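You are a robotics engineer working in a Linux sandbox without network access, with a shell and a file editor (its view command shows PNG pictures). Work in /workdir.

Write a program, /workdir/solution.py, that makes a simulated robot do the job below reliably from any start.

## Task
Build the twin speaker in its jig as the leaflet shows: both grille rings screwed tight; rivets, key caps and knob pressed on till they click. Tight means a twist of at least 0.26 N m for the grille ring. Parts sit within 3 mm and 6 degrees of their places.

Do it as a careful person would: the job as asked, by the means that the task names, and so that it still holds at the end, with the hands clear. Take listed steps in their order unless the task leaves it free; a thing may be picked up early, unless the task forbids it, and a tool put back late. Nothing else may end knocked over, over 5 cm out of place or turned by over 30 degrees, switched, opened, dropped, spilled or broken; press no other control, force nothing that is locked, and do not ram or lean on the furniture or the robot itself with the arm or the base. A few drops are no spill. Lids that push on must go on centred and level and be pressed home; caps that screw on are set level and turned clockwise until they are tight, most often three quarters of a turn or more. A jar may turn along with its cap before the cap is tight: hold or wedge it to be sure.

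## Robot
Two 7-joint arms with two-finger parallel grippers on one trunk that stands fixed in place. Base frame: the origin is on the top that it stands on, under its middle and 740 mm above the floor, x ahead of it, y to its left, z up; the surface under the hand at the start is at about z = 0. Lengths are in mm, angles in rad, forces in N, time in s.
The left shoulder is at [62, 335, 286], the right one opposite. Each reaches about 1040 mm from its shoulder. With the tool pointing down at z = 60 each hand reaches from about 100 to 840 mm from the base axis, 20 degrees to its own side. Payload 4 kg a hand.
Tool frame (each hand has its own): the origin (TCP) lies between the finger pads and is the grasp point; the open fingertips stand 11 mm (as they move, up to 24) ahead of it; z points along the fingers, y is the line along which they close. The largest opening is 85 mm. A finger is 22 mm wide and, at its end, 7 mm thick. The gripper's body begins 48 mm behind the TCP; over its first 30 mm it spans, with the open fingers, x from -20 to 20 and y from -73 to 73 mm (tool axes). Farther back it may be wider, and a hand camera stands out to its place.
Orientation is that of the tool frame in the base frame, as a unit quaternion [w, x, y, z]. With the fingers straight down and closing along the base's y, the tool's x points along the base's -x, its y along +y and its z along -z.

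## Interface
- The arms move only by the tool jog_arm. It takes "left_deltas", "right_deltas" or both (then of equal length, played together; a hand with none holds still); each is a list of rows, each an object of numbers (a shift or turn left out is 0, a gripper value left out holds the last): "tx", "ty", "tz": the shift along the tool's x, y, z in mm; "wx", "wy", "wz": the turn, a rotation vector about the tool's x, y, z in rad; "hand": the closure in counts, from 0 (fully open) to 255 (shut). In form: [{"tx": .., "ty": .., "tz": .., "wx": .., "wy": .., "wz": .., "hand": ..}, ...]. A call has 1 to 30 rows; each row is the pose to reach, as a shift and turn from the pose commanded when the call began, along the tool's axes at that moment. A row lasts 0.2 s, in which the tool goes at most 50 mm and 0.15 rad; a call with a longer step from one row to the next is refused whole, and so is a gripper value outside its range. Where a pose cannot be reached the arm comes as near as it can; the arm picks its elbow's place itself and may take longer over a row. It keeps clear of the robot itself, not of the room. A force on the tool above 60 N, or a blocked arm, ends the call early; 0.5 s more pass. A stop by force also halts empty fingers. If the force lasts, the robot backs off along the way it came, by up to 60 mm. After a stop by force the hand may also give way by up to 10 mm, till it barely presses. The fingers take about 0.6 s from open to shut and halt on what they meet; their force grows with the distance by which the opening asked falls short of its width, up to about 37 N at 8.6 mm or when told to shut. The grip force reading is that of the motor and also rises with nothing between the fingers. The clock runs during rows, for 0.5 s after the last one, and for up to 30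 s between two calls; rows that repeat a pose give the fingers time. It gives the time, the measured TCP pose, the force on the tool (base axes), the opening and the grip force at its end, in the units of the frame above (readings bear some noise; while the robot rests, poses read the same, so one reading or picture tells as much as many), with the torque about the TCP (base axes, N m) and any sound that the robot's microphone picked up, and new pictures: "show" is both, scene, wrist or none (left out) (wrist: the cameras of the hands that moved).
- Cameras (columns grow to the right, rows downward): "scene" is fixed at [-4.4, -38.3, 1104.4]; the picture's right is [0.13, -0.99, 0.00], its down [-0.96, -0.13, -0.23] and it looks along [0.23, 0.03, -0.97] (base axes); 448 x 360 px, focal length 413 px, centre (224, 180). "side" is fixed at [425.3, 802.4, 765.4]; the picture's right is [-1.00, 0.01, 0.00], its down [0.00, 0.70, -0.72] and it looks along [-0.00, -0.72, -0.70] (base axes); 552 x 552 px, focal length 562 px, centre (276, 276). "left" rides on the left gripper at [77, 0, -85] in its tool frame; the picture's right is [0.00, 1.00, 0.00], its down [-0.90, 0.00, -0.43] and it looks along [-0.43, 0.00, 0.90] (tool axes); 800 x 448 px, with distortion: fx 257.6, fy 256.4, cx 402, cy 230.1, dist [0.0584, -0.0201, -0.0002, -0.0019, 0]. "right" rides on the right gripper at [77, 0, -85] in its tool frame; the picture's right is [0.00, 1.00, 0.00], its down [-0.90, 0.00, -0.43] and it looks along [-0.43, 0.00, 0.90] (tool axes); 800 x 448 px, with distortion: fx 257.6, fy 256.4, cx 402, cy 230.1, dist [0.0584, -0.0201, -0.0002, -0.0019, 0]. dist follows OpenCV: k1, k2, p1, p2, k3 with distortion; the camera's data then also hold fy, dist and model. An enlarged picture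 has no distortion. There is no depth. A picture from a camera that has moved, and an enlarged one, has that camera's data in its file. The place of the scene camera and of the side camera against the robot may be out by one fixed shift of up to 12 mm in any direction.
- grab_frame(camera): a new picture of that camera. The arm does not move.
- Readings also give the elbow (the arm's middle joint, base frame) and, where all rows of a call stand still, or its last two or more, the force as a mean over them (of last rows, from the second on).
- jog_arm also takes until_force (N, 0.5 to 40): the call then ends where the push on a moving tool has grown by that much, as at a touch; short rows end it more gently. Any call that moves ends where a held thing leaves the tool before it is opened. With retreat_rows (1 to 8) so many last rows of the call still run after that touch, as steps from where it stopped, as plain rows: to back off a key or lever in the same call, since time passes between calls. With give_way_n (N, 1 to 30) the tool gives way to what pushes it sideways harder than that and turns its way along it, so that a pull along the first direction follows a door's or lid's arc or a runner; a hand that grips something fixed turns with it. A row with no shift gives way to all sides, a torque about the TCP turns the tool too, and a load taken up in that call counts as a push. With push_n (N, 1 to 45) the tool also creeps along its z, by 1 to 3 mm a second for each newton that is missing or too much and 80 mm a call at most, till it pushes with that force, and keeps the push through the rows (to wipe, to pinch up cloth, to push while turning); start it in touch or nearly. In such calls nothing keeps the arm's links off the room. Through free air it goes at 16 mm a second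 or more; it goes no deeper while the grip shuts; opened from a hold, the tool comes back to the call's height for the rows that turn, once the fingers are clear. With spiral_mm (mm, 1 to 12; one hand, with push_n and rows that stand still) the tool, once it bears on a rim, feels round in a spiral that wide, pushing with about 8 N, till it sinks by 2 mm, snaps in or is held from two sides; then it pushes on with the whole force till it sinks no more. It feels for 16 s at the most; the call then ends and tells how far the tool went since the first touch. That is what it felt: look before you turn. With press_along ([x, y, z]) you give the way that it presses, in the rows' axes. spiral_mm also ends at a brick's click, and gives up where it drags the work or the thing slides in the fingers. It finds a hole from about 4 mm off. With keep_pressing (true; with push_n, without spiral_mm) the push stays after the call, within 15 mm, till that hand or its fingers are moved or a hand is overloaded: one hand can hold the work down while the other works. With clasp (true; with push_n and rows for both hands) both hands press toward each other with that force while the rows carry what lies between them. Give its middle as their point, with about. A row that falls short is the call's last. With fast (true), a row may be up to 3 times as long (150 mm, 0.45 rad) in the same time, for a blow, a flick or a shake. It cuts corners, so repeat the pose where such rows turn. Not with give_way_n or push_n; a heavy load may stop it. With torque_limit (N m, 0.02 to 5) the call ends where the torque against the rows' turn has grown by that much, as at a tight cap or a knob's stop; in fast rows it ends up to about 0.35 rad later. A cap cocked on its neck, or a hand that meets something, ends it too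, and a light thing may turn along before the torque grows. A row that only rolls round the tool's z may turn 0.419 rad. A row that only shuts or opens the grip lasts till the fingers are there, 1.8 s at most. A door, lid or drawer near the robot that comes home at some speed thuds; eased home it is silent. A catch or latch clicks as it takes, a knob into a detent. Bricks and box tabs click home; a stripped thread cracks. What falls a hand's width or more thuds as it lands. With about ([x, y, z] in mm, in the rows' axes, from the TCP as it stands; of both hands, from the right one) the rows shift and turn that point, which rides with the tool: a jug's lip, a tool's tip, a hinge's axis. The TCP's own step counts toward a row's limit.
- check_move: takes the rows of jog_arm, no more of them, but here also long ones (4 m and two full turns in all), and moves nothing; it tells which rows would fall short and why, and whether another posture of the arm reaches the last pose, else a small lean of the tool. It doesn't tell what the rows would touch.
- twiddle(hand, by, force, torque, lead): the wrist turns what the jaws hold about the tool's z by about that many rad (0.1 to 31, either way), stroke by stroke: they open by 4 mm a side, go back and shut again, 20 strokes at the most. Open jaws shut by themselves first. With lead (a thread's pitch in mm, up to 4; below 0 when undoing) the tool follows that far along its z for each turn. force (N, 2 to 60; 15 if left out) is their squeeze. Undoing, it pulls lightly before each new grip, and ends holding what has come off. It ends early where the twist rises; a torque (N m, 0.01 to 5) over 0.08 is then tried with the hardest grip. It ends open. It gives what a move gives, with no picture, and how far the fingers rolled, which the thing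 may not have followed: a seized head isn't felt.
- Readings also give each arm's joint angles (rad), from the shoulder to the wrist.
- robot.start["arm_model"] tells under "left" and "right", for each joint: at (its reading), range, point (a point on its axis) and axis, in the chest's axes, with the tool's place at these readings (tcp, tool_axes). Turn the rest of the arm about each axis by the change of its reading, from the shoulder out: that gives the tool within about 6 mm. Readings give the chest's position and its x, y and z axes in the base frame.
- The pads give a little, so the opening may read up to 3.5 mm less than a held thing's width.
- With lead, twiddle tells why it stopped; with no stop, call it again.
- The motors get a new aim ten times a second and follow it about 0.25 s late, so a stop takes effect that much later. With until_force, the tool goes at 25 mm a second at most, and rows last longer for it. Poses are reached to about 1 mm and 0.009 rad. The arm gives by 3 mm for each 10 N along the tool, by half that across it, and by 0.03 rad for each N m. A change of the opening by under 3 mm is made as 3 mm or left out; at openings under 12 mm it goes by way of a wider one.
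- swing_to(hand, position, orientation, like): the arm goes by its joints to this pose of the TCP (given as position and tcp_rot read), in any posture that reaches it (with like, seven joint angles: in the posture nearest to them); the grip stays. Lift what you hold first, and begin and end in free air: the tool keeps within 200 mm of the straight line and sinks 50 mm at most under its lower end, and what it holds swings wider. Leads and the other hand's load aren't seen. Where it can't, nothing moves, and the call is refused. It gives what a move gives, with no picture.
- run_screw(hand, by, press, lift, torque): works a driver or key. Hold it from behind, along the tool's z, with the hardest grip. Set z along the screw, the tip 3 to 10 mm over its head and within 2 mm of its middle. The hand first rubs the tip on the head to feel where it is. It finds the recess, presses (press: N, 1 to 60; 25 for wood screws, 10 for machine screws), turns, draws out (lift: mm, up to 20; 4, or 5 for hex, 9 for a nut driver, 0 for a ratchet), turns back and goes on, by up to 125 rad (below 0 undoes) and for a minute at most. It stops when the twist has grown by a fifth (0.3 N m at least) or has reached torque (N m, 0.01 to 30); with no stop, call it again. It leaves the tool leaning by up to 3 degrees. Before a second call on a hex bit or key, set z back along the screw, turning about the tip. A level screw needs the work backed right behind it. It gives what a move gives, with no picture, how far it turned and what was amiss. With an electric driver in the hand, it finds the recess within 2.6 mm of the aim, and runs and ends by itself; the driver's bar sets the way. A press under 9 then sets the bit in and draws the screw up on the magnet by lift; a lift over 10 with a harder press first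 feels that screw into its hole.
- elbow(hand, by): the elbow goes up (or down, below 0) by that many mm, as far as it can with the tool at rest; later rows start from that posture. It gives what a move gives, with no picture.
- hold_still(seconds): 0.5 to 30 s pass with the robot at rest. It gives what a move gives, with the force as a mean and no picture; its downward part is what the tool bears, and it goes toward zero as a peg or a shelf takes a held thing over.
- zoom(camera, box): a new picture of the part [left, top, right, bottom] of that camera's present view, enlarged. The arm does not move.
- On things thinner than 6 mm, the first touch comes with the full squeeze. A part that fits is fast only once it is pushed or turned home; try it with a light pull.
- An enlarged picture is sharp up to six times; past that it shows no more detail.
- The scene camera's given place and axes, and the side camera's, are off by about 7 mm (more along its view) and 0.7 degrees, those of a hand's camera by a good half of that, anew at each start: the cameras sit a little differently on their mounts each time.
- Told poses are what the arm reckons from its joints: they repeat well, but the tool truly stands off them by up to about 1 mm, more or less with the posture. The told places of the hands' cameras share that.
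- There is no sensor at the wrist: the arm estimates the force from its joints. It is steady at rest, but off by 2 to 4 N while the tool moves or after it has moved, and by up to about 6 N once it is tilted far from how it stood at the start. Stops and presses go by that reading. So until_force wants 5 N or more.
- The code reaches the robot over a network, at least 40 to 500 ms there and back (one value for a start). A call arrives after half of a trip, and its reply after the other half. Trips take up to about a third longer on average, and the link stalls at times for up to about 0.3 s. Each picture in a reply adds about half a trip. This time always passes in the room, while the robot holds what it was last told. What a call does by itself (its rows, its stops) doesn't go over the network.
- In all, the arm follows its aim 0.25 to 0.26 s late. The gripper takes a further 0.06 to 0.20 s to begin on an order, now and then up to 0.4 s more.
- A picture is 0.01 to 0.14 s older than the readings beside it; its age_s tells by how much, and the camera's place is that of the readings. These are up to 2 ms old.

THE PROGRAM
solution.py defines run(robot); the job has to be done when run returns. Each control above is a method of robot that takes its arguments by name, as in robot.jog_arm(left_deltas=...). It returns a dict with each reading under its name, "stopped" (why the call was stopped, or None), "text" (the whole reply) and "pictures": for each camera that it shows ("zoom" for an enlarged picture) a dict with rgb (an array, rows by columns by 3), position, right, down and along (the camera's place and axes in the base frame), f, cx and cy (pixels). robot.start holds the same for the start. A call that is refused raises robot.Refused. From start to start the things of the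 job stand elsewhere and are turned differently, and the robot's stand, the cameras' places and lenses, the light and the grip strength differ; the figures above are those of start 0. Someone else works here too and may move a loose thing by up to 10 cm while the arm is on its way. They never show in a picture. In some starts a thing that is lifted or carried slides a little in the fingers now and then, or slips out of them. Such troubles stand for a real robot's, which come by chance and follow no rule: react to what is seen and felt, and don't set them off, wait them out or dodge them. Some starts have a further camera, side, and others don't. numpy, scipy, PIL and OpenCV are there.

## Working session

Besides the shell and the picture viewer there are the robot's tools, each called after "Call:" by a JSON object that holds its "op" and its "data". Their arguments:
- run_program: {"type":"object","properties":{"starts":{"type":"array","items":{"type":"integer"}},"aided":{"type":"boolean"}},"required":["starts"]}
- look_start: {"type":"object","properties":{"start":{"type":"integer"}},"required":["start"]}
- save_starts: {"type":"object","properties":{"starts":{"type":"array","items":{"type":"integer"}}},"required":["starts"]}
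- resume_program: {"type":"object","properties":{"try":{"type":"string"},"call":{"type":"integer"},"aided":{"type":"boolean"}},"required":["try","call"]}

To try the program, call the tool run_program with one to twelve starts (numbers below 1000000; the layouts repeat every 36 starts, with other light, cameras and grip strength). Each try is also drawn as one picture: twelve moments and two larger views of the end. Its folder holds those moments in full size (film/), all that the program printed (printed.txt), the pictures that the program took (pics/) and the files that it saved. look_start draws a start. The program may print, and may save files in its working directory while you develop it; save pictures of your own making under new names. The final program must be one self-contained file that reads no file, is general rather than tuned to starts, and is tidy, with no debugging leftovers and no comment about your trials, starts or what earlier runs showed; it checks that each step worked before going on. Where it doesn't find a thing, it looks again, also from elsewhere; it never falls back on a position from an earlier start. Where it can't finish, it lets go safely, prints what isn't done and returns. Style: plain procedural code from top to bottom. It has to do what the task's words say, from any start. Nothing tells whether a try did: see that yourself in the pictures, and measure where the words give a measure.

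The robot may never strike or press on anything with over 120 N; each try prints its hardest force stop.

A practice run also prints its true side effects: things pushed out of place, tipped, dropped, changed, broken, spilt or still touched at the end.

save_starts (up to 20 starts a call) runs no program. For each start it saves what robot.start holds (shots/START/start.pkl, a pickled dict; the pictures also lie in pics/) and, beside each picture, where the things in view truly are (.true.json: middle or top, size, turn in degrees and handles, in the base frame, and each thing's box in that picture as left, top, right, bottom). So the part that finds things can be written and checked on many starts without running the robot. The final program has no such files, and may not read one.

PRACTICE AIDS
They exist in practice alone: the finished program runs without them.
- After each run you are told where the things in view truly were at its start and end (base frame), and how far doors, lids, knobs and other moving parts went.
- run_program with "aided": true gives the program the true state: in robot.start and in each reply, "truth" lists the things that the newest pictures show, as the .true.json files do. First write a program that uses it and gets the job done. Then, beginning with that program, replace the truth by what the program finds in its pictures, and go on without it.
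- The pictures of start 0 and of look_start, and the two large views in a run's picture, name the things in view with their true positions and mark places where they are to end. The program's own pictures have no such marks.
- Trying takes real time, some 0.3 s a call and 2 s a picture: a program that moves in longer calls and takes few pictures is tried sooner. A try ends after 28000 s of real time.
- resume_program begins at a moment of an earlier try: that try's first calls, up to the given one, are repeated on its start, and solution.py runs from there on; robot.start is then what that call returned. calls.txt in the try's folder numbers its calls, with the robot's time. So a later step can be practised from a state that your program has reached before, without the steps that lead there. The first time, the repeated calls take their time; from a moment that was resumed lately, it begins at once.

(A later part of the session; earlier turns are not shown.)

```bash
cd /workdir; cat src/a_core.py src/b_parts.py
```

```text
import cv2
import numpy as np
from scipy.optimize import least_squares
from scipy.spatial import ConvexHull
from scipy.spatial.transform import Rotation

# ---------------------------------------------------------------- poses
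# A pose is a 4 x 4 matrix; lengths are in mm.

X, Y, Z = np.eye(3)


def pose_of(rotation=None, position=(0, 0, 0)):
    pose = np.eye(4)
    if rotation is not None:
        pose[:3, :3] = rotation
    pose[:3, 3] = position
    return pose


def shift(x, y, z):
    return pose_of(None, (x, y, z))


def turn(vector):
    return pose_of(Rotation.from_rotvec(vector).as_matrix())


def flat_pose(x, y, z, yaw):
    return shift(x, y, z) @ turn(Z * yaw)


def inverse(pose):
    return pose_of(pose[:3, :3].T, -pose[:3, :3].T @ pose[:3, 3])


def apply(pose, points):
    return np.asarray(points, float) @ pose[:3, :3].T + pose[:3, 3]


def rotvec(pose):
    return Rotation.from_matrix(pose[:3, :3]).as_rotvec()


def yaw_of(pose):
    return np.arctan2(pose[1, 0], pose[0, 0])


def wrap(angle, period=2 * np.pi):
    return (angle + period / 2) % period - period / 2


def unit(vector):
    return vector / np.maximum(np.linalg.norm(vector, axis=-1, keepdims=True), 1e-9)


def nudged(pose, twist):
    """The pose shifted and turned along its own axes."""
    return pose @ shift(*twist[:3]) @ turn(twist[3:])


# ---------------------------------------------------------------- shapes
# A shape is a set of convex solids, with outlines drawn on them.

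def circle(radius, z, x=0.0, y=0.0, count=40):
    angles = np.arange(count) * 2 * np.pi / count
    return np.stack([x + radius * np.cos(angles), y + radius * np.sin(angles), np.full(count, float(z))], 1)


def rectangle(half_x, half_y, z, x=0.0, y=0.0):
    return np.array([[x + half_x * i, y + half_y * j, z] for i, j in ((1, 1), (-1, 1), (-1, -1), (1, -1))], float)


def lathe(profile, x=0.0, y=0.0, count=40):
    return np.vstack([circle(radius, z, x, y, count) for radius, z in profile])


def block(half_x, half_y, bottom, top, x=0.0, y=0.0):
    return np.vstack([rectangle(half_x, half_y, bottom, x, y), rectangle(half_x, half_y, top, x, y)])


def rounded_block(half_x, half_y, bottom, top, radius):
    ball = np.vstack([circle(np.cos(a), np.sin(a), count=12) for a in np.linspace(-1.45, 1.45, 7)]) * radius
    corners = block(half_x - radius, half_y - radius, bottom + radius, top - radius)
    middle = corners.mean(0)
    return np.vstack([c + ball[np.all(ball * (c - middle) > -1e-6, 1)] for c in corners])


def shape_of(solids, loops=(), lines=()):
    """Solids are point sets, loops closed outlines, lines single edges."""
    points, bodies, edges, first = [], [], [], 0
    for cloud in solids:
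        planes = np.unique(np.round(ConvexHull(cloud).equations, 4), axis=0)
        bodies.append((first + np.arange(len(cloud)), planes))
        points.append(cloud)
        first += len(cloud)
    for outline, closed in [(loop, True) for loop in loops] + [(line, False) for line in lines]:
        index = first + np.arange(len(outline))
        pairs = np.stack([index, np.roll(index, -1)], 1)
        edges.append(pairs if closed else pairs[:-1])
        points.append(np.asarray(outline, float))
        first += len(outline)
    return {"points": np.vstack(points), "bodies": bodies, "edges": edges}


def joined(pieces):
    """One shape made of (shape, pose) pairs."""
    whole, first = {"points": np.vstack([apply(pose, shape["points"]) for shape, pose in pieces]), "bodies": [], "edges": []}, 0
    for shape, pose in pieces:
        whole["bodies"] += [(index + first, planes @ inverse(pose)) for index, planes in shape["bodies"]]
        whole["edges"] += [pairs + first for pairs in shape["edges"]]
        first += len(shape["points"])
    return whole


# ---------------------------------------------------------------- pictures

def project(view, points):
    local = apply(inverse(view["pose"]), points)
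    depth = np.maximum(local[..., 2], 1.0)
    x, y = local[..., 0] / depth, local[..., 1] / depth
    if view["dist"] is not None:
        k1, k2, p1, p2, _ = view["dist"]
        r2 = np.minimum(x * x + y * y, 4.0)
        gain = 1 + k1 * r2 + k2 * r2 * r2
        x, y = x * gain + 2 * p1 * x * y + p2 * (r2 + 2 * x * x), y * gain + p1 * (r2 + 2 * y * y) + 2 * p2 * x * y
    return np.stack([view["cx"] + view["f"] * x, view["cy"] + view["fy"] * y], -1)


def sample(image, pixels):
    grid = np.asarray(pixels, np.float32)
    flat = grid.reshape(-1, 2)
    padded = np.vstack([flat, np.zeros((-len(flat) % 256, 2), np.float32)]).reshape(-1, 256, 2)
    values = cv2.remap(image, padded, None, cv2.INTER_LINEAR, borderMode=cv2.BORDER_REPLICATE)
    return values.reshape((-1,) + image.shape[2:])[:len(flat)].reshape(grid.shape[:-1] + image.shape[2:])


def in_picture(view, pixels, margin=3):
    height, width = view["rgb"].shape[:2]
    return np.all((pixels > margin) & (pixels < [width - 1 - margin, height - 1 - margin]), -1)


def gradients(view):
    """Colour gradients in units of the picture's grain."""
    memo = view["memo"]
    if "gradients" not in memo:
        image = cv2.GaussianBlur(np.sqrt(view["rgb"].astype(np.float32) + 8), (0, 0), 1.2)
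        across, down = cv2.Sobel(image, cv2.CV_32F, 1, 0), cv2.Sobel(image, cv2.CV_32F, 0, 1)
        grain = max(np.percentile(np.sqrt((across ** 2 + down ** 2).sum(2)), 40), 0.06)
        memo["gradients"] = across / grain, down / grain
    return memo["gradients"]


def edge_strength(across, down, normals):
    """How clearly, from 0 to 1, an edge with these normals shows."""
    nx, ny = normals[..., :1], normals[..., 1:]
    square = ((across * nx + down * ny) ** 2).sum(-1) - 2 * ((across * ny - down * nx) ** 2).sum(-1)
    return np.sqrt(np.maximum(square, 0))


def hidden(shape, points, eye, slack=0.25):
    """Which points (in the shape's frame) lie behind one of its solids, seen from the eye."""
    covered = np.zeros(len(points), bool)
    rays = eye - points
    squares = (rays ** 2).sum(1)
    for index, planes in shape["bodies"]:
        cloud = shape["points"][index]
        middle = (cloud.min(0) + cloud.max(0)) / 2
        reach = np.linalg.norm(cloud - middle, axis=1).max() + max(-slack, 0)
        along = np.clip(((middle - points) * rays).sum(1) / squares, 0, 1)
        near = np.flatnonzero(~covered & (np.linalg.norm(points + along[:, None] * rays - middle, axis=1) < reach))
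        if len(near):
            outside = points[near] @ planes[:, :3].T + planes[:, 3] + slack
            rate = rays[near] @ planes[:, :3].T
            rate[np.abs(rate) < 1e-9] = 1e-9
            crossing = -outside / rate
            enter = np.where(rate < 0, crossing, 0).max(1)
            leave = np.where(rate > 0, crossing, 1).min(1)
            covered[near] = np.maximum(enter, 0) < leave
    return covered


def uncovered(view, points, covers, slack=-1.0):
    """Which points (base frame) show in the picture, past the given (shape, pose) pairs."""
    seen = in_picture(view, project(view, points)) & (apply(inverse(view["pose"]), points)[:, 2] > 20)
    for shape, pose in covers:
        back = inverse(pose)
        seen[seen] = ~hidden(shape, apply(back, points[seen]), apply(back, view["pose"][:3, 3]), slack)
    return seen


def edge_points(shape, pose, view, count=500):
    """Evenly spread points on the edges of a shape that show, with their normals in the picture."""
    pixels = project(view, apply(pose, shape["points"]))
    edges = list(shape["edges"])
    for index, _ in shape["bodies"]:
        rim = index[cv2.convexHull(pixels[index].astype(np.float32), returnPoints=False)[:, 0]]
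        edges.append(np.stack([rim, np.roll(rim, -1)], 1))
    edges = np.vstack(edges)
    steps = pixels[edges[:, 1]] - pixels[edges[:, 0]]
    lengths = np.linalg.norm(steps, axis=1) + 1e-9
    ends = np.cumsum(lengths)
    marks = np.arange(0.5, ends[-1], max(ends[-1] / count, 1.5))
    which = np.searchsorted(ends, marks)
    share = (1 - (ends[which] - marks) / lengths[which])[:, None]
    points = shape["points"][edges[which, 0]] * (1 - share) + shape["points"][edges[which, 1]] * share
    normals = steps[which, ::-1] * [1, -1] / lengths[which, None]
    keep = uncovered(view, apply(pose, points), view["covers"])
    keep[keep] = ~hidden(shape, points[keep], apply(inverse(pose), view["pose"][:3, 3]))
    return points[keep], normals[keep], (edges[which][keep], share[keep])


def nearest_edges(view, pixels, normals, reach):
    """For each point the offset along its normal to the likeliest edge, and that edge's clearness."""
    offsets = np.arange(-np.ceil(reach) - 1, np.ceil(reach) + 1.1, 0.5)
    grid = pixels[:, None] + offsets[None, :, None] * normals[:, None]
    strength = edge_strength(*(sample(g, grid) for g in gradients(view)), normals[:, None])
    left, middle, right = strength[:, :-2], strength[:, 1:-1], strength[:, 2:]
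    clear = np.clip((middle - 1.5) / (middle + 3), 0, 1) * ((middle >= left) & (middle > right))
    best = np.argmax(clear * np.exp(-(offsets[1:-1] / reach) ** 2), 1)
    rows = np.arange(len(best))
    a, b, c = left[rows, best], middle[rows, best], right[rows, best]
    return offsets[1:-1][best] + 0.25 * np.clip((a - c) / np.minimum(a - 2 * b + c, -1e-6), -1, 1), clear[rows, best]


def refine(shape, pose, views, freedom, reaches=(6, 4, 3, 2, 2), count=600):
    """Fit a shape's edges to the pictures. freedom holds the likely error along and about each of its
    axes, 0 for a fixed one. Returns the pose and the share of its edges that were found."""
    free = np.flatnonzero(freedom)
    scale = np.asarray(freedom, float)[free]
    twist = np.zeros(6)
    found = 0.0
    for reach in reaches:
        current = nudged(pose, twist)
        rows, gaps, weights = [], [], []
        for view in views:
            points, normals, _ = edge_points(shape, current, view, count)
            if len(points) < 8:
                continue
            pixels = project(view, apply(current, points))
            gap, clear = nearest_edges(view, pixels, normals, reach)
            moved = [project(view, apply(nudged(pose, twist + 1e-3 * np.eye(6)[k]), points)) for k in free]
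            rows.append(np.stack([((m - pixels) * normals).sum(1) * 1e3 for m in moved], 1) * scale)
            gaps.append(gap)
            weights.append(clear)
        if not rows:
            return pose, 0.0
        rows, gaps, clear = np.vstack(rows), np.concatenate(gaps), np.concatenate(weights)
        step = np.zeros(len(free))
        for _ in range(4):
            weight = 0.1 * clear / (1 + ((gaps - rows @ step) / (0.4 * reach)) ** 2) ** 2
            step = np.linalg.solve(rows.T @ (rows * weight[:, None]) + np.eye(len(free)),
                                   rows.T @ (gaps * weight) - twist[free] / scale)
        twist[free] += step * scale
        found = np.mean((np.abs(gaps - rows @ step) < 2.0) & (clear > 0.15))
    return nudged(pose, twist), found


def edge_maps(view, blur):
    """Pictures of thin edges, one for each of 12 directions, widened by blur pixels."""
    memo = view["memo"]
    if "ridges" not in memo:
        across, down = gradients(view)
        xx, yy, xy = (across ** 2).sum(2), (down ** 2).sum(2), (across * down).sum(2)
        angle = 0.5 * np.arctan2(2 * xy, xx - yy)
        size = np.sqrt(np.sqrt((xx - yy) ** 2 + 4 * xy ** 2))
        grid = np.stack(np.meshgrid(np.arange(size.shape[1]), np.arange(size.shape[0])), -1).astype(np.float32)
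        normal = np.stack([np.cos(angle), np.sin(angle)], -1)
        ahead, behind = (cv2.remap(size, grid + side * normal, None, cv2.INTER_LINEAR) for side in (1, -1))
        memo["ridges"] = np.clip((size - 2) / (size + 3), 0, 1) * ((size >= ahead) & (size >= behind)), angle
    blur = int(max(1, round(blur)))
    if memo.get("blur") != blur:
        ridges, angle = memo["ridges"]
        kernel = cv2.getStructuringElement(cv2.MORPH_ELLIPSE, (2 * blur + 1, 2 * blur + 1))
        memo["blur"], memo["maps"] = blur, np.stack([
            cv2.GaussianBlur(cv2.dilate(ridges * (np.abs(wrap(angle - k * np.pi / 12, np.pi)) < 0.27), kernel), (0, 0), 0.6 * blur)
            for k in range(12)])
    return memo["maps"]


def ranked(shape, poses, view, span, step, axes=(X, Y)):
    """Slide each pose along two axes, by up to span, to where the shape's edges fit best.
    Gives (score, pose) pairs, the best first."""
    line = np.arange(-span, span + step / 2, step)
    grid = np.stack(np.meshgrid(line, line), -1).reshape(-1, 2)
    height, width = view["rgb"].shape[:2]
    results = []
    for pose in poses:
        points, normals, _ = edge_points(shape, pose, view, 350)
        if len(points) < 8:
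            results.append((0.0, pose))
            continue
        points = apply(pose, points)
        pixels = project(view, points)
        slopes = np.stack([project(view, points + axis) - pixels for axis in axes], 1)
        maps = edge_maps(view, 0.6 * step * np.median(np.linalg.norm(slopes, axis=2).max(1)))
        spots = np.rint(pixels + np.einsum("gk,nkc->gnc", grid, slopes)).astype(int)
        kinds = np.rint(np.arctan2(normals[:, 1], normals[:, 0]) * 12 / np.pi).astype(int) % 12
        scores = maps[kinds, np.clip(spots[..., 1], 0, height - 1), np.clip(spots[..., 0], 0, width - 1)].mean(1)
        results.append((scores.max(), shift(*(grid[scores.argmax()] @ np.array(axes))) @ pose))
    return sorted(results, key=lambda result: -result[0])


def search(shape, poses, view, span, step, axes=(X, Y)):
    return ranked(shape, poses, view, span, step, axes)[0][1]


# ---------------------------------------------------------------- the kit
# Each part's frame lies under its middle, with x away from the robot once it is built in.

CORNERS = [(36, 101.1), (-36, 101.1), (-36, -101.1), (36, -101.1)]
POSTS = [(30, 31), (30, -31), (-30, 31), (-30, -31), (-12, -31)]
PINS = [(30, 31), (-12, -31)]
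POCKETS = [(0, 68), (0, -68)]
COLLARS = [(0, 66.15), (0, -66.15)]
STEMS = {"red key cap": (-16, 18), "white key cap": (-16, 0), "yellow key cap": (-16, -18)}
SHAFT = (12, 0)
WALLS = [(1.8, 114.7, s * 47.9, 0) for s in (1, -1)] + [(49.7, 1.8, 0, s * 112.9) for s in (1, -1)]
RIBS = ([(11.9, 1.1, 0, s * y) for s in (1, -1) for y in (90.5, 45.3, 21.7)]
        + [(1.1, 11.9, s * x, y) for s in (1, -1) for x, y in ((36.5, 0), (25.3, 68), (25.3, -68))])

SHAPES = {
    "housing": shape_of(
        [block(48, 113, 7, 11.9)] + [block(a, b, 6, 53.3, x, y) for a, b, x, y in WALLS]
        + [block(a, b, 12, 15, x, y) for a, b, x, y in RIBS]
        + [lathe([(8.6, 12), (8.6, 47.9)], *at, 32) for at in CORNERS]
        + [lathe([(3.9, 12), (3.9, 35)], *at, 24) for at in POSTS]
        + [lathe([(2.05, 35), (2.05, 40.7), (1.05, 42.2)], *at, 16) for at in PINS],
        [circle(radius, 47.9, *at) for at in CORNERS for radius in (8.6, 3.3)]
        + [circle(3.9, 35, *at, 24) for at in POSTS] + [rectangle(46.1, 111.1, 12)]),
    "felt pad": shape_of([rounded_block(23, 20, 0, 15.9, 3)]),
    "battery pack": shape_of([rounded_block(34, 19, 0, 19.1, 7)]),
    "amplifier board": shape_of(
        [block(37, 37, 0, 1.6), rounded_block(26.9, 26, -0.4, 20.9, 2),
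         lathe([(3.05, 20.9), (3.05, 27.4), (1.75, 28.9)], *SHAFT, 16)]
        + [lathe([(2.15, 20.9), (2.15, 25.8), (1.15, 27)], *at, 16) for at in STEMS.values()],
        [rectangle(37, 37, 1.6), circle(1.75, 28.9, *SHAFT, 16)] + [circle(2.8, 1.6, *at, 20) for at in PINS]
        + [circle(5.1, 21, *at, 24) for at in STEMS.values()]),
    "front panel": shape_of(
        [block(45.35, 110.5, 0, 4.6)] + [lathe([(24.4, 4.6), (24.4, 12.75)], *at) for at in COLLARS],
        [rectangle(45.35, 110.5, 4.6), rectangle(28.6, 27.6, 4.6)] + [circle(4, 4.6, *at, 24) for at in CORNERS]
        + [circle(radius, 12.75, *at) for at in COLLARS for radius in (24.4, 21.4)]),
    "push rivet": shape_of([lathe([(5.2, 0), (6.5, 0.5), (7, 1.8), (7, 11)]), lathe([(3, 11), (3, 21.7), (1.8, 23)])],
                           [circle(7, 11)]),
    "speaker driver": shape_of([lathe([(15.1, 0), (15.1, 12.6)]), lathe([(14.7, 12.6), (19, 24.4)]),
                                lathe([(23.85, 24.4), (23.85, 33.3)])], [circle(23.85, 33.3)]),
    "grille ring": shape_of([lathe([(28.95, 0), (28.95, 18.2), (26, 19.9)])], [circle(28.95, 18.2), circle(23.9, 19.9)]),
    "knob": shape_of([lathe([(10.9, 0), (10.9, 15.6), (10.5, 16.6), (9.5, 17)])]),
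    "rack": shape_of([block(16, 70, 0, 15.5)],
                     [rectangle(16, 70, 15.5)] + [circle(3.6, 15.5, 0, y, 20) for y in (-54, -18, 18, 54)]),
    "jig": shape_of([block(70, 140, 0, 7)] + [block(4, 75, 7, 22, s * 53.5) for s in (1, -1)]
                    + [block(35, 4, 7, 22, 0, s * 118.5) for s in (1, -1)]),
    "leaflet": shape_of([np.vstack([block(3, 211, 0, 2, 3), block(2, 211, 262, 265, 152)]), block(99, 207, 0, 2, 99),
                         np.vstack([block(90, 150, 0, 2, 100), block(2, 150, 190, 200, 120)])]),
    **dict.fromkeys(STEMS, shape_of([lathe([(6.55, 0), (6.55, 10.75), (6.2, 11.65), (5.3, 12)])])),
}

# For each kind, in the order of looking for it: its colour, the half sizes and the height of the patch
# that it shows from above, and the turn after which it looks the same (0 for a round one).
LOOKS = {
    "housing": ("teal", 50, 115, 50, np.pi), "front panel": ("light", 45, 110, 4, np.pi), "rack": ("light", 16, 70, 14, np.pi),
    "amplifier board": ("green", 37, 37, 2, 2 * np.pi), "grille ring": ("orange", 29, 29, 16, 0),
    "battery pack": ("blue", 34, 19, 12, np.pi), "speaker driver": ("dark", 24, 24, 28, 0),
    "felt pad": ("light", 23, 20, 12, np.pi), "red key cap": ("red", 6.7, 6.7, 8, 0), "yellow key cap": ("yellow", 6.7, 6.7, 8, 0),
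    "knob": ("grey", 11, 11, 16, 0), "white key cap": ("light", 6.7, 6.7, 11, 0), "push rivet": ("dark", 7, 7, 7, 0),
}

# Ways to take each part: where (x, y), the turns of the tool, the width there, and the height of the
# fingertips for building it in and for only moving it.
ALONG, ACROSS = (0, np.pi), (np.pi / 2, -np.pi / 2)
GRIPS = {
    "felt pad": [((0, 0), ACROSS, 46, 5.5, 2), ((0, 0), ALONG, 40, 5.5, 2)],
    "battery pack": [((7, 0), ALONG, 38, 5, 2), ((0, 0), ACROSS, 68, 5, 2)],
    "amplifier board": [((2, 0), ALONG, 52, 9.5, 7), ((0, 0), ACROSS, 53.8, 9.5, 7)],
    "front panel": [(COLLARS[0], ALONG, 48.8, 5.6, 5.6)],
    "push rivet": [((0, 0), (0,), 6, 12.5, 12.5)], "speaker driver": [((0, 0), (0,), 48, 25.8, 18)],
    "grille ring": [((0, 0), (0,), 58, 9, 3)], "knob": [((0, 0), (0,), 21.9, 4, 2)],
    **dict.fromkeys(STEMS, [((0, 0), (0,), 13.3, 2.5, 1.5)]),
}

# The leaflet's steps: the part, what it goes on, and its place there.
STEPS = ([("felt pad", "housing", shift(*at, 12)) for at in POCKETS]
         + [("battery pack", "housing", shift(0, 0, 12)), ("amplifier board", "housing", shift(0, 0, 35)),
            ("front panel", "housing", shift(0, 0, 48.2))]
         + [("push rivet", "housing", shift(*at, 63.9) @ turn(Y * np.pi)) for at in CORNERS]
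         + [("speaker driver", "front panel", shift(*at, -11.6)) for at in COLLARS]
         + [("grille ring", "front panel", shift(*at, 5.7)) for at in COLLARS]
         + [(cap, "amplifier board", shift(*at, 21)) for cap, at in STEMS.items()]
         + [("knob", "amplifier board", shift(*SHAFT, 21))])
```

```bash
cd /workdir; cat src/c_motion.py src/d_look.py
```

```text
# ---------------------------------------------------------------- the robot

HANDS = ("left", "right")
SIDE = {"left": 1, "right": -1}
DOWN = turn(Y * np.pi)
UPPER_ARM, FOREARM, WRIST = 420.9, 314.4, 309.5
MOUNT = pose_of(Rotation.from_matrix([[0, -0.9015, -0.4328], [1, 0, 0], [0, -0.4328, 0.9015]]).as_matrix(), (77, 0, -85))

cell = {}


def other(hand):
    return HANDS[hand == "left"]


def read(hand, name):
    return cell["reading"][f"{hand}_{name}"]


def tool(hand):
    w, x, y, z = read(hand, "tcp_rot")
    return pose_of(Rotation.from_quat([x, y, z, w]).as_matrix(), read(hand, "position"))


def shoulder(hand):
    return cell["shoulder"][hand]


def pointing_down(point, yaw, lean=0.0):
    return flat_pose(*point, yaw) @ turn(Y * lean) @ DOWN


def raised(pose, by):
    return shift(0, 0, by) @ pose


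def joints_for(hand, pose):
    """The joint angles for a tool pose with the elbow up, or None where a joint has too little room left."""
    wrist = apply(pose, -WRIST * Z) - shoulder(hand)
    bend = np.arccos(np.clip((wrist @ wrist - UPPER_ARM ** 2 - FOREARM ** 2) / (2 * UPPER_ARM * FOREARM), -1, 1))
    bearing = np.arctan2(wrist[1], wrist[0])
    slope = np.arctan2(np.hypot(*wrist[:2]), wrist[2]) - np.arctan2(FOREARM * np.sin(bend), UPPER_ARM + FOREARM * np.cos(bend))
    local = (inverse(turn(Z * bearing) @ turn(Y * (slope + bend))) @ pose)[:3, :3]
    twist, nod, roll = np.arctan2(local[1, 2], local[0, 2]), np.arccos(np.clip(local[2, 2], -1, 1)), np.arctan2(-local[2, 1], local[2, 0])
    if not (0.45 < bend < 2.5 and 0.15 < nod < 1.97 and abs(twist) < 2.8 and abs(roll) < 2.85 and abs(bearing) < 2.4):
        return None
    return np.array([-SIDE[hand] * bearing, slope, 0, bend, SIDE[hand] * twist, nod, SIDE[hand] * roll])


def tool_at(hand, joints):
    pose = shift(*shoulder(hand)) @ turn(Z * -SIDE[hand] * joints[0])
    for length, nod, twist in zip((UPPER_ARM, FOREARM, WRIST), joints[1::2], joints[2::2]):
        pose = pose @ turn(Y * nod) @ flat_pose(0, 0, length, SIDE[hand] * twist)
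    return pose @ turn(Z * np.pi)


def tip_of(width):
    """How far the fingertips stand ahead of the TCP at this opening."""
    return np.sqrt(57.5 ** 2 - (width / 2 - 5.7) ** 2) - 33.1


def counts_of(width):
    return float(np.interp(width, [0, 6, 12.1, 18.2, 34.9, 52.3, 85.2], [255, 240, 220, 200, 150, 100, 0]))


def note(hand, reading, aim=None):
    """Rows count from the pose last commanded, which isn't told: it is reckoned from the moves,
    and held to the mean of the readings."""
    cell["reading"] = reading
    error = np.eye(4) if aim is None else inverse(aim) @ tool(hand)
    error = np.r_[error[:3, 3], rotvec(error)]
    if aim is None or reading["stopped"] or np.linalg.norm(error * [1, 1, 1, 120, 120, 120]) > 2.5:
        cell["aim"][hand], cell["samples"][hand] = tool(hand), 0
    else:
        cell["samples"][hand] += 1
        cell["aim"][hand] = nudged(aim, error / min(cell["samples"][hand], 6))
    return reading


def move(hand, pose, width=None, pace=25.0, rests=0, **options):
    """Go straight to a pose at so many mm a row, and stay there for some more rows."""
    step = inverse(cell["aim"][hand]) @ pose
    step = np.r_[step[:3, 3], rotvec(step)]
    count = min(int(max(np.linalg.norm(step[:3]) / pace, np.linalg.norm(step[3:]) / 0.14)) + 1, 30 - rests)
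    rows = [dict(zip(("tx", "ty", "tz", "wx", "wy", "wz"), map(float, step * min(k / count, 1))))
            for k in range(1, count + rests + 1)]
    if width is not None:
        rows = [dict(row, hand=counts_of(width)) for row in rows]
    return note(hand, cell["robot"].jog_arm(**{hand + "_deltas": rows}, **options), None if "push_n" in options else pose)


def set_fingers(hand, width):
    move(hand, cell["aim"][hand], width)
    return read(hand, "width")


def swing(hand, pose):
    x, y, z, w = map(float, Rotation.from_matrix(pose[:3, :3]).as_quat())
    reading = cell["robot"].swing_to(hand=hand, position=pose[:3, 3].tolist(), orientation=[w, x, y, z],
                                     like=joints_for(hand, pose).tolist())
    cell["samples"][hand] = 1
    return note(hand, reading, pose)


# ---------------------------------------------------------------- room to move

def gripper_solids(width):
    """Wrist, cameras, palm, and each finger's links, bone and pad, as pairs of rectangles in the tool's frame."""
    tip, gap = tip_of(width), width / 2
    solids = [block(44, 44, -350, -100), block(32, 46, -125, -75, 70), block(22, 30, -135, -85, -42),
              block(30, 48, -190, -140, 65), block(38, 38, -100, -78), block(20, 73, -95, -62), block(20, 30, -62, -48)]
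    for side in (1, -1):
        solids += [np.vstack([rectangle(20, 36, -62, 0, side * 36), rectangle(20, 16, tip - 48, 0, side * (gap + 16))]),
                   np.vstack([rectangle(20, 16, tip - 48, 0, side * (gap + 16)), rectangle(13, 8, tip - 37, 0, side * (gap + 8))]),
                   np.vstack([rectangle(8, 5, tip - 38, 0, side * (gap + 10)), rectangle(8, 1, tip - 4, 0, side * (gap + 7))]),
                   block(11, 3.4, tip - 38, tip - 4, 0, side * (gap + 3.4)),
                   np.vstack([rectangle(11, 3.4, tip - 4, 0, side * (gap + 3.4)), rectangle(8, 3.4, tip, 0, side * (gap + 3.4))])]
    return solids


def gripper_points(width):
    """Points all over the gripper's surface, closest on the fingers."""
    clouds = []
    for solid in gripper_solids(width):
        corners = solid[[2, 3, 1, 0, 6, 7, 5, 4]].reshape(2, 2, 2, 3)
        spacing = np.interp(solid[:, 2].max(), [-100, -40, 0], [22, 9, 4])
        shares = [np.linspace(0, 1, int(size / spacing) + 2) for size in np.ptp(solid, axis=0)[::-1]]
        cloud = np.einsum("ai,bj,ck,ijkd->abcd", *(np.stack([1 - s, s], 1) for s in shares), corners)
        skin = np.ones(cloud.shape[:3], bool)
        skin[1:-1, 1:-1, 1:-1] = False
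        clouds.append(cloud[skin])
    return np.vstack(clouds)


def robot_pieces():
    """The arms' bases and the camera post between them."""
    base = shape_of([lathe([(48, 0), (48, 200)], count=20), lathe([(62, 200), (62, 345)], count=20)])
    post = shape_of([lathe([(52, 0), (52, 70)], count=20), block(85, 32, 60, 125, -20), block(60, 35, 125, 1000, -25)])
    return [(base, shift(*shoulder(hand)[:2], 0)) for hand in HANDS] + [(post, np.eye(4))]


def pieces_of(things):
    return [(SHAPES[thing["kind"]], thing["pose"]) for thing in things]


def obstacles(hand, leaving_out=None):
    """All that this hand has to keep clear of, as convex solids with their bounds."""
    pieces = cell["room"] + pieces_of(t for t in cell["fixed"] + cell["built"] + cell["loose"] if t is not leaving_out)
    whole = joined(pieces + [(shape_of([block(110, 85, -400, 25)]), tool(other(hand)))])
    bounds = np.array([[whole["points"][index].min(0), whole["points"][index].max(0)] for index, _ in whole["bodies"]])
    return bounds, [planes for _, planes in whole["bodies"]]


def clearance(points, solids, enough=25.0):
    """The least distance from the points to the solids, as far as it is under enough."""
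    bounds, planes = solids
    for k in np.flatnonzero(np.all((bounds[:, 0] < points.max(0) + enough) & (bounds[:, 1] > points.min(0) - enough), 1)):
        near = points[np.all((points > bounds[k, 0] - enough) & (points < bounds[k, 1] + enough), 1)]
        if len(near):
            enough = min(enough, max((near @ planes[k][:, :3].T + planes[k][:, 3]).max(1).min(), 0))
    return enough


def legs(hand, start, end):
    """The way between two poses as legs, each straight for the joints and hardly sagging. None if out of reach."""
    first, last = joints_for(hand, start), joints_for(hand, end)
    if first is None or last is None:
        return None
    way = [tool_at(hand, first + s * (last - first)) for s in np.linspace(0, 1, 2 * int(np.abs(last - first).max() / 0.14) + 3)]
    off = (start[:3, 3] + end[:3, 3]) / 2 - way[len(way) // 2][:3, 3]
    if off[2] < 20 and np.linalg.norm(off) < 140:
        return [way[:-1] + [end]]
    middle = shift(*off) @ way[len(way) // 2]
    if joints_for(hand, middle) is None:
        middle = raised(way[len(way) // 2], max(off[2], 0))
    halves = legs(hand, start, middle), legs(hand, middle, end)
    return halves[0] + halves[1] if all(halves) else None


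def route_to(hand, pose):
    """The lowest clear way to a pose: up, and across in legs to above it. None where there is none."""
    points, solids = gripper_points(read(hand, "width"))[::3], obstacles(hand)
    if cell["held"][hand]:
        points = np.vstack([points, apply(cell["held"][hand]["grip"], SHAPES[cell["held"][hand]["kind"]]["points"])])
    for room in (32, 20, 10):
        for height in (70, 100, 130, 170, 220, 280, 345):
            route = legs(hand, *(raised(end, max(height - end[2, 3], 0)) for end in (tool(hand), pose)))
            if route and all(clearance(apply(step, points), solids, room) >= room for leg in route for step in leg):
                return route
    return None


def follow(hand, leg):
    """Swing along a leg. While the robot refuses that, as it may close to its own base, jog some of the way."""
    for pose in leg[3:-1:3] + leg[-1:]:
        try:
            return not swing(hand, leg[-1])["stopped"]
        except cell["robot"].Refused:
            if move(hand, pose)["stopped"]:
                return False
    return True


def travel(hand, pose):
    """Go to a pose by a clear way. Tells whether the hand got there."""
    route = route_to(hand, pose)
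    if route is None:
        return False
    rise = route[0][0][2, 3] - tool(hand)[2, 3]
    if rise > 4 and move(hand, raised(tool(hand), rise))["stopped"]:
        return False
    if not all(follow(hand, leg) for leg in route):
        return False
    if route[-1][-1][2, 3] > pose[2, 3]:
        move(hand, pose)
    return np.linalg.norm(tool(hand)[:3, 3] - pose[:3, 3]) < 4


def rest_pose(hand):
    return pointing_down(shoulder(hand) * [1, 1, 0] + [340, 130 * SIDE[hand], 345], np.pi)


def park(hand):
    return np.linalg.norm(tool(hand)[:3, 3] - rest_pose(hand)[:3, 3]) < 10 or travel(hand, rest_pose(hand))


# ---------------------------------------------------------------- the hand cameras

def finger_shape(width):
    """The finger pads as the hand's camera sees them."""
    tip, angles = tip_of(width), np.linspace(0, np.pi / 2, 6)
    corner = np.stack([6.8 + 4.2 * np.cos(angles), tip - 6 + 6 * np.sin(angles)], 1)
    outline = np.vstack([[[11, tip - 37.4]], corner, (corner * [-1, 1])[::-1], [[-11, tip - 37.4]]])
    solids, lines = [], []
    for side in (1, -1):
        inner, seam, outer = (np.insert(outline, 1, side * (width / 2 + depth), 1) for depth in (0, 1.44, 6.53))
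        solids.append(np.vstack([inner, outer]))
        lines += [seam[:7], outer[:7], np.array([seam[0], outer[0]])]
    return shape_of(solids, (), lines)


def view_from(hand, picture):
    return {"hand": hand, "tool": tool(hand), "pose": tool(hand) @ cell["mount"][hand], "rgb": picture["rgb"],
            "f": picture["f"], "fy": picture.get("fy", picture["f"]), "cx": picture["cx"], "cy": picture["cy"],
            "dist": picture.get("dist"), "memo": {}, "covers": [(shape_of(gripper_solids(read(hand, "width"))[6:]), tool(hand))]}


def enlarge(hand, middle, power):
    half = np.array([400, 224]) / np.clip(power, 1, 6)
    middle = np.clip(middle, half, [800, 448] - half)
    box = [float(v) for v in np.r_[middle - half, middle + half]]
    return view_from(hand, cell["robot"].zoom(camera=hand, box=box)["pictures"]["zoom"])


def reduced(view, scale):
    scale = min(round(16 * scale) / 16, 1)
    rgb = cv2.resize(view["rgb"], None, fx=scale, fy=scale, interpolation=cv2.INTER_AREA)
    return dict(view, rgb=rgb, f=view["f"] * scale, fy=view["fy"] * scale, memo={},
                cx=(view["cx"] + 0.5) * scale - 0.5, cy=(view["cy"] + 0.5) * scale - 0.5)


def look(hand, points, margin):
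    """An enlarged picture of these points, with a margin in mm round them, at five pixels to the mm at most."""
    lens = view_from(hand, cell["lens"][hand])
    around = margin * np.array([X, -X, Y, -Y]) @ lens["pose"][:3, :3].T
    pixels = project(lens, (np.reshape(points, (-1, 1, 3)) + around).reshape(-1, 3))
    low, high = np.clip(pixels.min(0), 0, [800, 448]), np.clip(pixels.max(0), 0, [800, 448])
    view = enlarge(hand, (low + high) / 2, np.min([800, 448] / np.maximum(high - low, 1)))
    return reduced(view, 5 * np.linalg.norm(np.reshape(points, (-1, 3)).mean(0) - view["pose"][:3, 3]) / view["f"])


def looking_at(point, distance, yaw, lean=0.0):
    """The tool pose whose camera sees the point straight along the tool's z."""
    return pointing_down(point, yaw, lean) @ shift(-77, 0, 85 - distance)


def points_of(thing):
    return apply(thing["pose"], SHAPES[thing["kind"]]["points"])


def sighting(shape, poses, view, span, step, freedom):
    """Fit a shape, and give some of its points with the pixels where they show."""
    pose, found = refine(shape, search(shape, poses, view, span, step), [view], freedom, (6, 4, 3, 2, 2))
    points = edge_points(shape, pose, view, 120)[0]
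    return {"view": view, "points": points, "pixels": project(view, apply(pose, points)), "found": found}


def solve_mount(housings, fingers, housing):
    """The camera's place on the hand, and the housing's, that explain the good sightings best."""
    housings, fingers = ([s for s in group if s["found"] > 0.88 * max(t["found"] for t in group)] for group in (housings, fingers))

    def errors(x):
        mount, place = nudged(MOUNT, x[:6]), nudged(housing, [*x[6:9], 0, 0, x[9]])
        gaps = [project(dict(s["view"], pose=s["view"]["tool"] @ mount), apply(place, s["points"])) - s["pixels"] for s in housings]
        gaps += [project(dict(s["view"], pose=mount), s["points"]) - s["pixels"] for s in fingers]
        return np.r_[np.vstack(gaps).ravel(), x[:6] / [2, 2, 2, 0.004, 0.004, 0.004], 3 * place[2, 3]]

    x = least_squares(errors, np.zeros(10), x_scale=[1, 1, 1, 0.01, 0.01, 0.01, 1, 1, 1, 0.01], loss="soft_l1").x
    return nudged(MOUNT, x[:6]), nudged(housing, [*x[6:9], 0, 0, x[9]])


def fit_mount(housing_views, finger_views, housing):
    """Fit the housing and the fingers, coarsely and then finely. Also gives the worst share of edges found."""
    mount, pads = MOUNT, finger_shape(85.2)
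    for span, steps in ((20, (-1, 0, 1)), (6, (0,)), (3, (0,))):
        poses = [housing @ flat_pose(0, 0, 6 * i, 0.02 * j) for i in steps for j in steps]
        housings = [sighting(SHAPES["housing"], poses, dict(view, pose=view["tool"] @ mount), span, max(span / 12, 0.75),
                             [4, 4, 4, 0.007, 0.007, 0.01]) for view in housing_views]
        poses = [shift(0, 0, z) for z in np.arange(-4, 5) * span / 10]
        fingers = [sighting(pads, poses, dict(view, pose=mount, covers=[]), span / 2, max(span / 30, 0.3),
                            [2, 2, 2, 0.005, 0.005, 0.01]) for view in finger_views]
        mount, housing = solve_mount(housings, fingers, housing)
        log('calib', np.array([s['found'] for s in housings+fingers]), (inverse(MOUNT)@mount)[:3,3], 1e3*rotvec(inverse(MOUNT)@mount), housing[:3,3], round(1e3*yaw_of(housing),1))  #DBG
    return mount, housing, min(np.median([s["found"] for s in group]) for group in (housings, fingers))


def calibrate(hand):
    """Learn how the camera sits on the hand, from the housing seen from several sides and from the fingers."""
    housing = cell["housing"]
    toward = housing["pose"][:3, 3] - shoulder(hand)
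    housing_views, finger_views = [], []
    for rolls in ((-2.3, -0.9, 0.7, 2.3), (1.5, 0, -1.5)):
        for k, roll in enumerate(rolls):
            pose = looking_at(apply(housing["pose"], 35 * Z), (340, 230)[k % 2], np.arctan2(toward[1], toward[0]) + np.pi + roll)
            if travel(hand, pose @ shift(25, 0, 0)):
                housing_views.append(look(hand, points_of(housing), 15))
                if k % 2 == 0:
                    finger_views.append(look(hand, apply(tool(hand), finger_shape(85.2)["points"]), 4))
        if len(housing_views) >= 3 and finger_views:
            mount, pose, found = fit_mount(housing_views, finger_views, housing["pose"])
            if found > 0.7:
                cell["mount"][hand], housing["pose"] = mount, pose
                return True
    return False
```

```bash
cd /workdir; cat src/e_find.py src/f_plan.py
```

```text
# ---------------------------------------------------------------- finding things

def white_balance(views):
    """Gains that give the blue mat its usual colour."""
    pixels = np.vstack([cv2.blur(view["rgb"].astype(np.float32), (5, 5))[::4, ::4].reshape(-1, 3) for view in views])
    bluish = np.log((pixels[:, 2] + 4) / (pixels[:, 0] + 4))
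    split = (np.percentile(bluish, 10) + 3 * np.percentile(bluish, 88)) / 4
    return np.float32([70, 90, 115]) / np.median(pixels[bluish > split], 0)


def colour_mask(view, colour):
    if "colours" not in view["memo"]:
        levels = np.log(cv2.GaussianBlur(view["rgb"].astype(np.float32), (0, 0), 1.0) * cell["gain"][view["hand"]] + 4)
        red, blue, light = levels[..., 0] - levels[..., 1], levels[..., 2] - levels[..., 1], np.exp(levels.mean(2))
        view["memo"]["colours"] = {
            "teal": (red < -0.38) & (blue > 0.03) & (blue < 0.33), "green": (red < -0.2) & (blue < 0.0), "blue": blue > 0.4,
            "orange": (red > 0.3) & (blue < -0.25), "red": (red > 0.35) & (blue > -0.2), "yellow": (blue < -0.45) & (red < 0.3),
            "light": (light > 128) & (np.abs(red + 0.03) < 0.11) & (np.abs(blue - 0.03) < 0.12),
            "grey": (light > 100) & (np.abs(red + 0.06) < 0.1) & (np.abs(blue - 0.07) < 0.11),
            "dark": (light < 40) | (light < 64) & (red > -0.18) & (blue > -0.02) & (blue < 0.2)}
    return view["memo"]["colours"][colour]


def silhouette(view, pieces, margin=0):
    """The pixels that these (shape, pose) pairs fill, widened by a margin in pixels."""
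    mask = np.zeros(view["rgb"].shape[:2], np.uint8)
    for shape, pose in pieces:
        points = apply(pose, shape["points"])
        pixels, ahead = project(view, points), apply(inverse(view["pose"]), points)[:, 2] > 15
        for index, _ in shape["bodies"]:
            if ahead[index].sum() > 2:
                cv2.fillConvexPoly(mask, cv2.convexHull(np.rint(pixels[index][ahead[index]]).astype(np.int32)), 1)
    return cv2.dilate(mask, np.ones((2 * margin + 1, 2 * margin + 1), np.uint8)) > 0


def patches(view, kind, known):
    """Places (x, y, yaw) where a patch of this kind's colour and size shows, apart from the known pieces."""
    colour, half_x, half_y, height, _ = LOOKS[kind]
    step = np.clip(min(half_x, half_y) / 6, 1.25, 4)
    mask = (colour_mask(view, colour) & ~silhouette(view, known + view["covers"], 2)).astype(np.uint8)
    (x0, y0), (x1, y1) = cell["table"]
    eye = view["pose"][:3, 3]
    low, high = np.maximum([x0, y0], eye[:2] - 1.3 * eye[2]), np.minimum([x1, y1], eye[:2] + 1.3 * eye[2])
    if np.any(high - low < 10 * step):
        return []
    grid = np.stack(np.meshgrid(np.arange(low[0], high[0], step), np.arange(low[1], high[1], step), [height]), -1)[:, :, 0]
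    pixels = project(view, grid)
    plan = (sample(mask * 255, pixels) > 127) & in_picture(view, pixels, 0)
    outlines = cv2.findContours(plan.astype(np.uint8), cv2.RETR_EXTERNAL, cv2.CHAIN_APPROX_SIMPLE)[0]
    if colour in ("teal", "green", "orange"):
        outlines = [cv2.convexHull(outline) for outline in outlines]
    filled = cv2.drawContours(np.zeros(plan.shape, np.uint8), outlines, -1, 1, -1)
    depth = cv2.distanceTransform(filled, cv2.DIST_L2, 5) * step
    least = min(half_x, half_y)
    count, labels = cv2.connectedComponents((depth > 0.6 * least).astype(np.uint8))
    places = []
    for label in range(1, count):
        core = labels == label
        if depth[core].max() < 1.45 * least + 2:
            (x, y), (along, across), angle = cv2.minAreaRect(grid[core][:, :2].astype(np.float32))
            if abs(max(along, across) - min(along, across) - 2 * abs(half_x - half_y)) < 0.7 * max(half_x, half_y) + 12:
                places.append((x, y, np.radians(angle) + np.pi / 2 * ((along > across) != (half_x > half_y))))
    return places


def resting_poses(kind, x, y, yaw):
    """The ways that a part may rest round a patch."""
    if LOOKS[kind][4]:
        quarters = {"amplifier board": 4, "felt pad": 2}.get(kind, 1)
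        return [flat_pose(x, y, 0, yaw + k * np.pi / 2 + by) for k in range(quarters) for by in np.array([-4, 0, 4]) / LOOKS[kind][2]]
    if kind != "push rivet":
        return [shift(x, y, 0)]
    return [shift(x, y, 0)] + [flat_pose(x, y, height, yaw) @ turn(Y * tilt) @ shift(0, 0, -7)
                               for yaw in np.arange(12) * np.pi / 6 for tilt, height in ((np.pi / 2, 7), (1.27, 8.7))]


def freedom_of(kind, pose, lift=0.0):
    """How far a resting part may be off along and about its axes."""
    if pose[2, 2] < 0.9:
        return [1.5, 3, 3, 0.2, 0.15, 0]
    return [3, 3, lift, 0, 0, 0.1 * bool(LOOKS[kind][4])]


def likeness(kind, pose, view, known):
    """From 0 to 1, how well the colours in and round a part's outline agree with it."""
    shape, free = SHAPES[kind], ~silhouette(view, known + view["covers"], 1)
    inside = silhouette(view, [(shape, pose)])
    band = silhouette(view, [(shape, pose)], 2 + int(0.12 * np.sqrt(inside.sum()))) & ~silhouette(view, [(shape, pose)], 1)
    mask = colour_mask(view, LOOKS[kind][0])
    if (inside & free).sum() < 25 or not (band & free).any():
        return 0.0
    expected = {"amplifier board": 0.2, "grille ring": 0.25, "front panel": 0.6, "knob": 0.45, "white key cap": 0.55, "felt pad": 0.7}.get(kind, 0.8)
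    return min(mask[inside & free].mean() / expected, 1) * (1 - mask[band & free].mean())


def fit_part(kind, starts, views, known, span):
    """The best fit of a part near any of the starting poses, and its score from 0 to 1."""
    shape = SHAPES[kind]
    views = [dict(view, covers=view["covers"] + known) for view in views]
    first = views[0]
    step = max(np.linalg.norm(starts[0][:3, 3] - first["pose"][:3, 3]) / first["f"] * 1.5, span / 14)
    best = (0.0, starts[0])
    for _, pose in ranked(shape, starts, first, span, step)[:4]:
        pose, found = refine(shape, pose, views, freedom_of(kind, pose), (4, 3, 2, 2), 300)
        score = found * np.mean([likeness(kind, pose, view, known) for view in views]) * (1 if pose[2, 2] > 0.9 else 0.92)
        if score > best[0]:
            best = (score, pose)
    return best


def near_pieces(pieces, point, reach):
    return [(shape, pose) for shape, pose in pieces
            if np.linalg.norm(apply(pose, shape["points"])[:, :2] - point[:2], axis=1).min() < reach]


def find_kind(kind, views, known):
    """All that looks like this kind in the pictures, the likeliest first."""
    size = max(LOOKS[kind][1:3])
    sightings = [(np.array(place), view) for view in views for place in patches(view, kind, known)]
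    sightings.sort(key=lambda s: np.linalg.norm(s[0][:2] - s[1]["pose"][:2, 3])
                   + 600 * np.mean(~uncovered(s[1], circle(1.3 * size, 0, *s[0][:2]), s[1]["covers"])) ** 0.25)
    things, tried = [], []
    for place, view in sightings:
        if sum(np.linalg.norm(place[:2] - spot) < size for spot in tried) > 1 or any(
                np.linalg.norm(place[:2] - t["pose"][:2, 3]) < size + 4 and t["score"] > 0.6 for t in things):
            continue
        tried.append(place[:2])
        seeing = [view] + [v for p, v in sightings if v is not view and np.linalg.norm(p[:2] - place[:2]) < size + 4][:1]
        score, pose = fit_part(kind, resting_poses(kind, *place), seeing, near_pieces(known, place, size + 120), 5 + size / 6)
        things.append({"kind": kind, "pose": pose, "score": score})
    things.sort(key=lambda t: -t["score"])
    return [t for k, t in enumerate(things)
            if all(np.linalg.norm(middle_of(t) - middle_of(u)) > 1.6 * min(LOOKS[kind][1:3]) for u in things[:k])]


def middle_of(thing):
    points = SHAPES[thing["kind"]]["points"]
    return apply(thing["pose"], (points.min(0) + points.max(0)) / 2)


def find_leaflet(views, housing):
    """The leaflet leans somewhere behind the housing: find where its white margin stands out best."""
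    up, across = np.array([0.49, 0, 0.87]), np.linspace(-200, 200, 15)[:, None] * Y
    sides = np.vstack([side * Y + np.linspace(15, 150, 8)[:, None] * up / 211 for side in (1, -1)])
    inside = np.vstack([across + 6 * up, sides * [211, 206, 211]])
    outside = np.vstack([across - 7 * X, sides * [211, 220, 211]])
    places = np.stack(np.meshgrid(np.arange(140, 340, 4), np.arange(-120, 121, 6), [0]), -1).reshape(-1, 1, 3) + housing[:3, 3]
    best = (-np.inf, None)
    for yaw in np.arange(-0.21, 0.22, 0.03):
        scores = 0
        for view in views:
            pixels = [project(view, places + apply(turn(Z * yaw), points)) for points in (inside, outside)]
            white = cv2.GaussianBlur(colour_mask(view, "light").astype(np.float32), (0, 0), 2)
            seen = in_picture(view, pixels[0]) & in_picture(view, pixels[1])
            scores = scores + ((sample(white, pixels[0]) - sample(white, pixels[1])) * seen).sum(1)
        if scores.max() > best[0]:
            best = (scores.max(), flat_pose(*places[scores.argmax(), 0], yaw))
    return {"kind": "leaflet", "pose": best[1], "score": best[0] / len(inside)}


def survey_views(hand, places, height):
    views = []
    for x, y in places:
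        if travel(hand, looking_at((x, y * SIDE[hand], 0), height, np.pi)):
            views.append(enlarge(hand, (400, 140), 1.6))
    return views


def wanted(kind):
    return sum(step[0] == kind for step in STEPS) - sum(thing["kind"] == kind for thing in cell["built"])


def sort_out(views):
    """Find the loose parts in the pictures, the large ones first. Tells whether all were there."""
    known = cell["room"] + pieces_of(cell["fixed"] + cell["built"])
    cell["loose"] = []
    for kind in LOOKS:
        count = wanted(kind) if kind != "rack" else 1
        if kind != "housing" and count:
            things = [thing for thing in find_kind(kind, views, known)[:count] if thing["score"] > 0.45]
            cell["loose"] += things
            known = known + pieces_of(things)
    log('survey', [(t['kind'], middle_of(t).round().tolist(), round(float(t['score']), 2)) for t in cell['loose']])  #DBG
    return all(sum(thing["kind"] == kind for thing in cell["loose"]) == wanted(kind) for kind in GRIPS)


# ---------------------------------------------------------------- choosing grips

def symmetries(kind):
    period = LOOKS[kind][4] or np.pi / 12
    return [turn(Z * angle) for angle in np.arange(round(2 * np.pi / period)) * period]


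def grips_on(kind, lean=0.0, building=True):
    """(tool pose in the part's frame, width) pairs. A leaning finger takes the part with its lower corner."""
    grips = []
    for (x, y), yaws, width, *tips in GRIPS[kind]:
        pivot = shift(-4 * np.sign(lean), 0, 5 - tip_of(width))
        for yaw in yaws:
            pose = pointing_down((x, y, 0), yaw, lean) @ pivot
            lowest = apply(pose, finger_shape(width)["points"])[:, 2].min()
            grips.append((raised(pose, tips[not building] - lowest), width))
    return grips


def pose_cost(hand, pose, points, solids):
    """How awkward a tool pose is for the arm and for lack of room; infinite where it won't do."""
    joints = joints_for(hand, pose)
    if joints is None or joints_for(hand, raised(pose, 80)) is None or pose[1, 3] * SIDE[hand] < -290:
        return np.inf
    room = clearance(apply(raised(pose, 3), points), solids, 14)
    if room < 1.5 or clearance(apply(raised(pose, 60), points[::2]), solids, 8) < 8:
        return np.inf
    return 40 / room + 0.3 * joints[6] ** 2 + 2 * (joints[3] - 1.7) ** 2


def best_pose(hand, poses, opening, solids, extra=lambda pose: 0.0):
    points = gripper_points(opening)
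    costs = [pose_cost(hand, pose, points, solids) + extra(pose) for pose in poses]
    return min(costs), poses[int(np.argmin(costs))]


def placing_pose(hand, kind, place, grip, width):
    """The best tool pose for building a part in, with the camera over the housing if it can be."""
    middle = cell["housing"]["pose"][:2, 3]
    return best_pose(hand, [place @ twin @ grip for twin in symmetries(kind)], width + 5, obstacles(hand),
                     lambda pose: np.linalg.norm(apply(pose, 77 * X)[:2] - middle) / 30)


def picking_pose(hand, thing, grip, width):
    return best_pose(hand, [thing["pose"] @ twin @ grip for twin in symmetries(thing["kind"])],
                     min(width + 12, 85), obstacles(hand, thing))


def direct_plans(thing, place, hands=HANDS):
    """Ways to take a part that also suit its place, the best first."""
    plans = []
    for hand in hands:
        for grip, width in grips_on(thing["kind"]):
            cost, pose = picking_pose(hand, thing, grip, width)
            if cost < np.inf:
                cost += placing_pose(hand, thing["kind"], place, grip, width)[0]
                plans.append({"cost": cost, "hand": hand, "thing": thing, "grip": inverse(thing["pose"]) @ pose, "width": width})
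    return sorted((plan for plan in plans if plan["cost"] < np.inf), key=lambda plan: plan["cost"])


def free_places(kind, solids):
    """Poses on the table for a part, the roomiest and nearest to the housing first."""
    size, middle = np.hypot(*LOOKS[kind][1:3]), cell["housing"]["pose"][:3, 3]
    spots = [(x, y) for x in range(200, 640, 25) for y in middle[1] + np.arange(-450, 451, 25)]
    costs = [np.hypot(x - 400, y - middle[1]) / 12 - clearance(np.array([[x, y, 5.0]]), solids, size + 55) for x, y in spots]
    return [flat_pose(*spots[k], 0, yaw) for k in np.argsort(costs)[:40] for yaw in np.arange(8) * np.pi / 4]


def moving_plan(thing, suits):
    """A way to take a part, leaning if need be, and a free place for it that suits. None where there is none."""
    for lean in (0, 0.3, 0.45, 0.62):
        plans = []
        for hand in HANDS:
            for grip, width in grips_on(thing["kind"], lean, False) + (grips_on(thing["kind"], -lean, False) if lean else []):
                cost, pose = picking_pose(hand, thing, grip, width)
                plans.append({"cost": cost, "hand": hand, "thing": thing, "grip": inverse(thing["pose"]) @ pose, "width": width})
        for plan in sorted((plan for plan in plans if plan["cost"] < np.inf), key=lambda plan: plan["cost"])[:2]:
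            solids, points = obstacles(plan["hand"]), gripper_points(min(plan["width"] + 12, 85))
            for place in free_places(thing["kind"], solids):
                if pose_cost(plan["hand"], place @ plan["grip"], points, solids) < 9 and suits(dict(thing, pose=place)):
                    return dict(plan, place=place)
    return None
```

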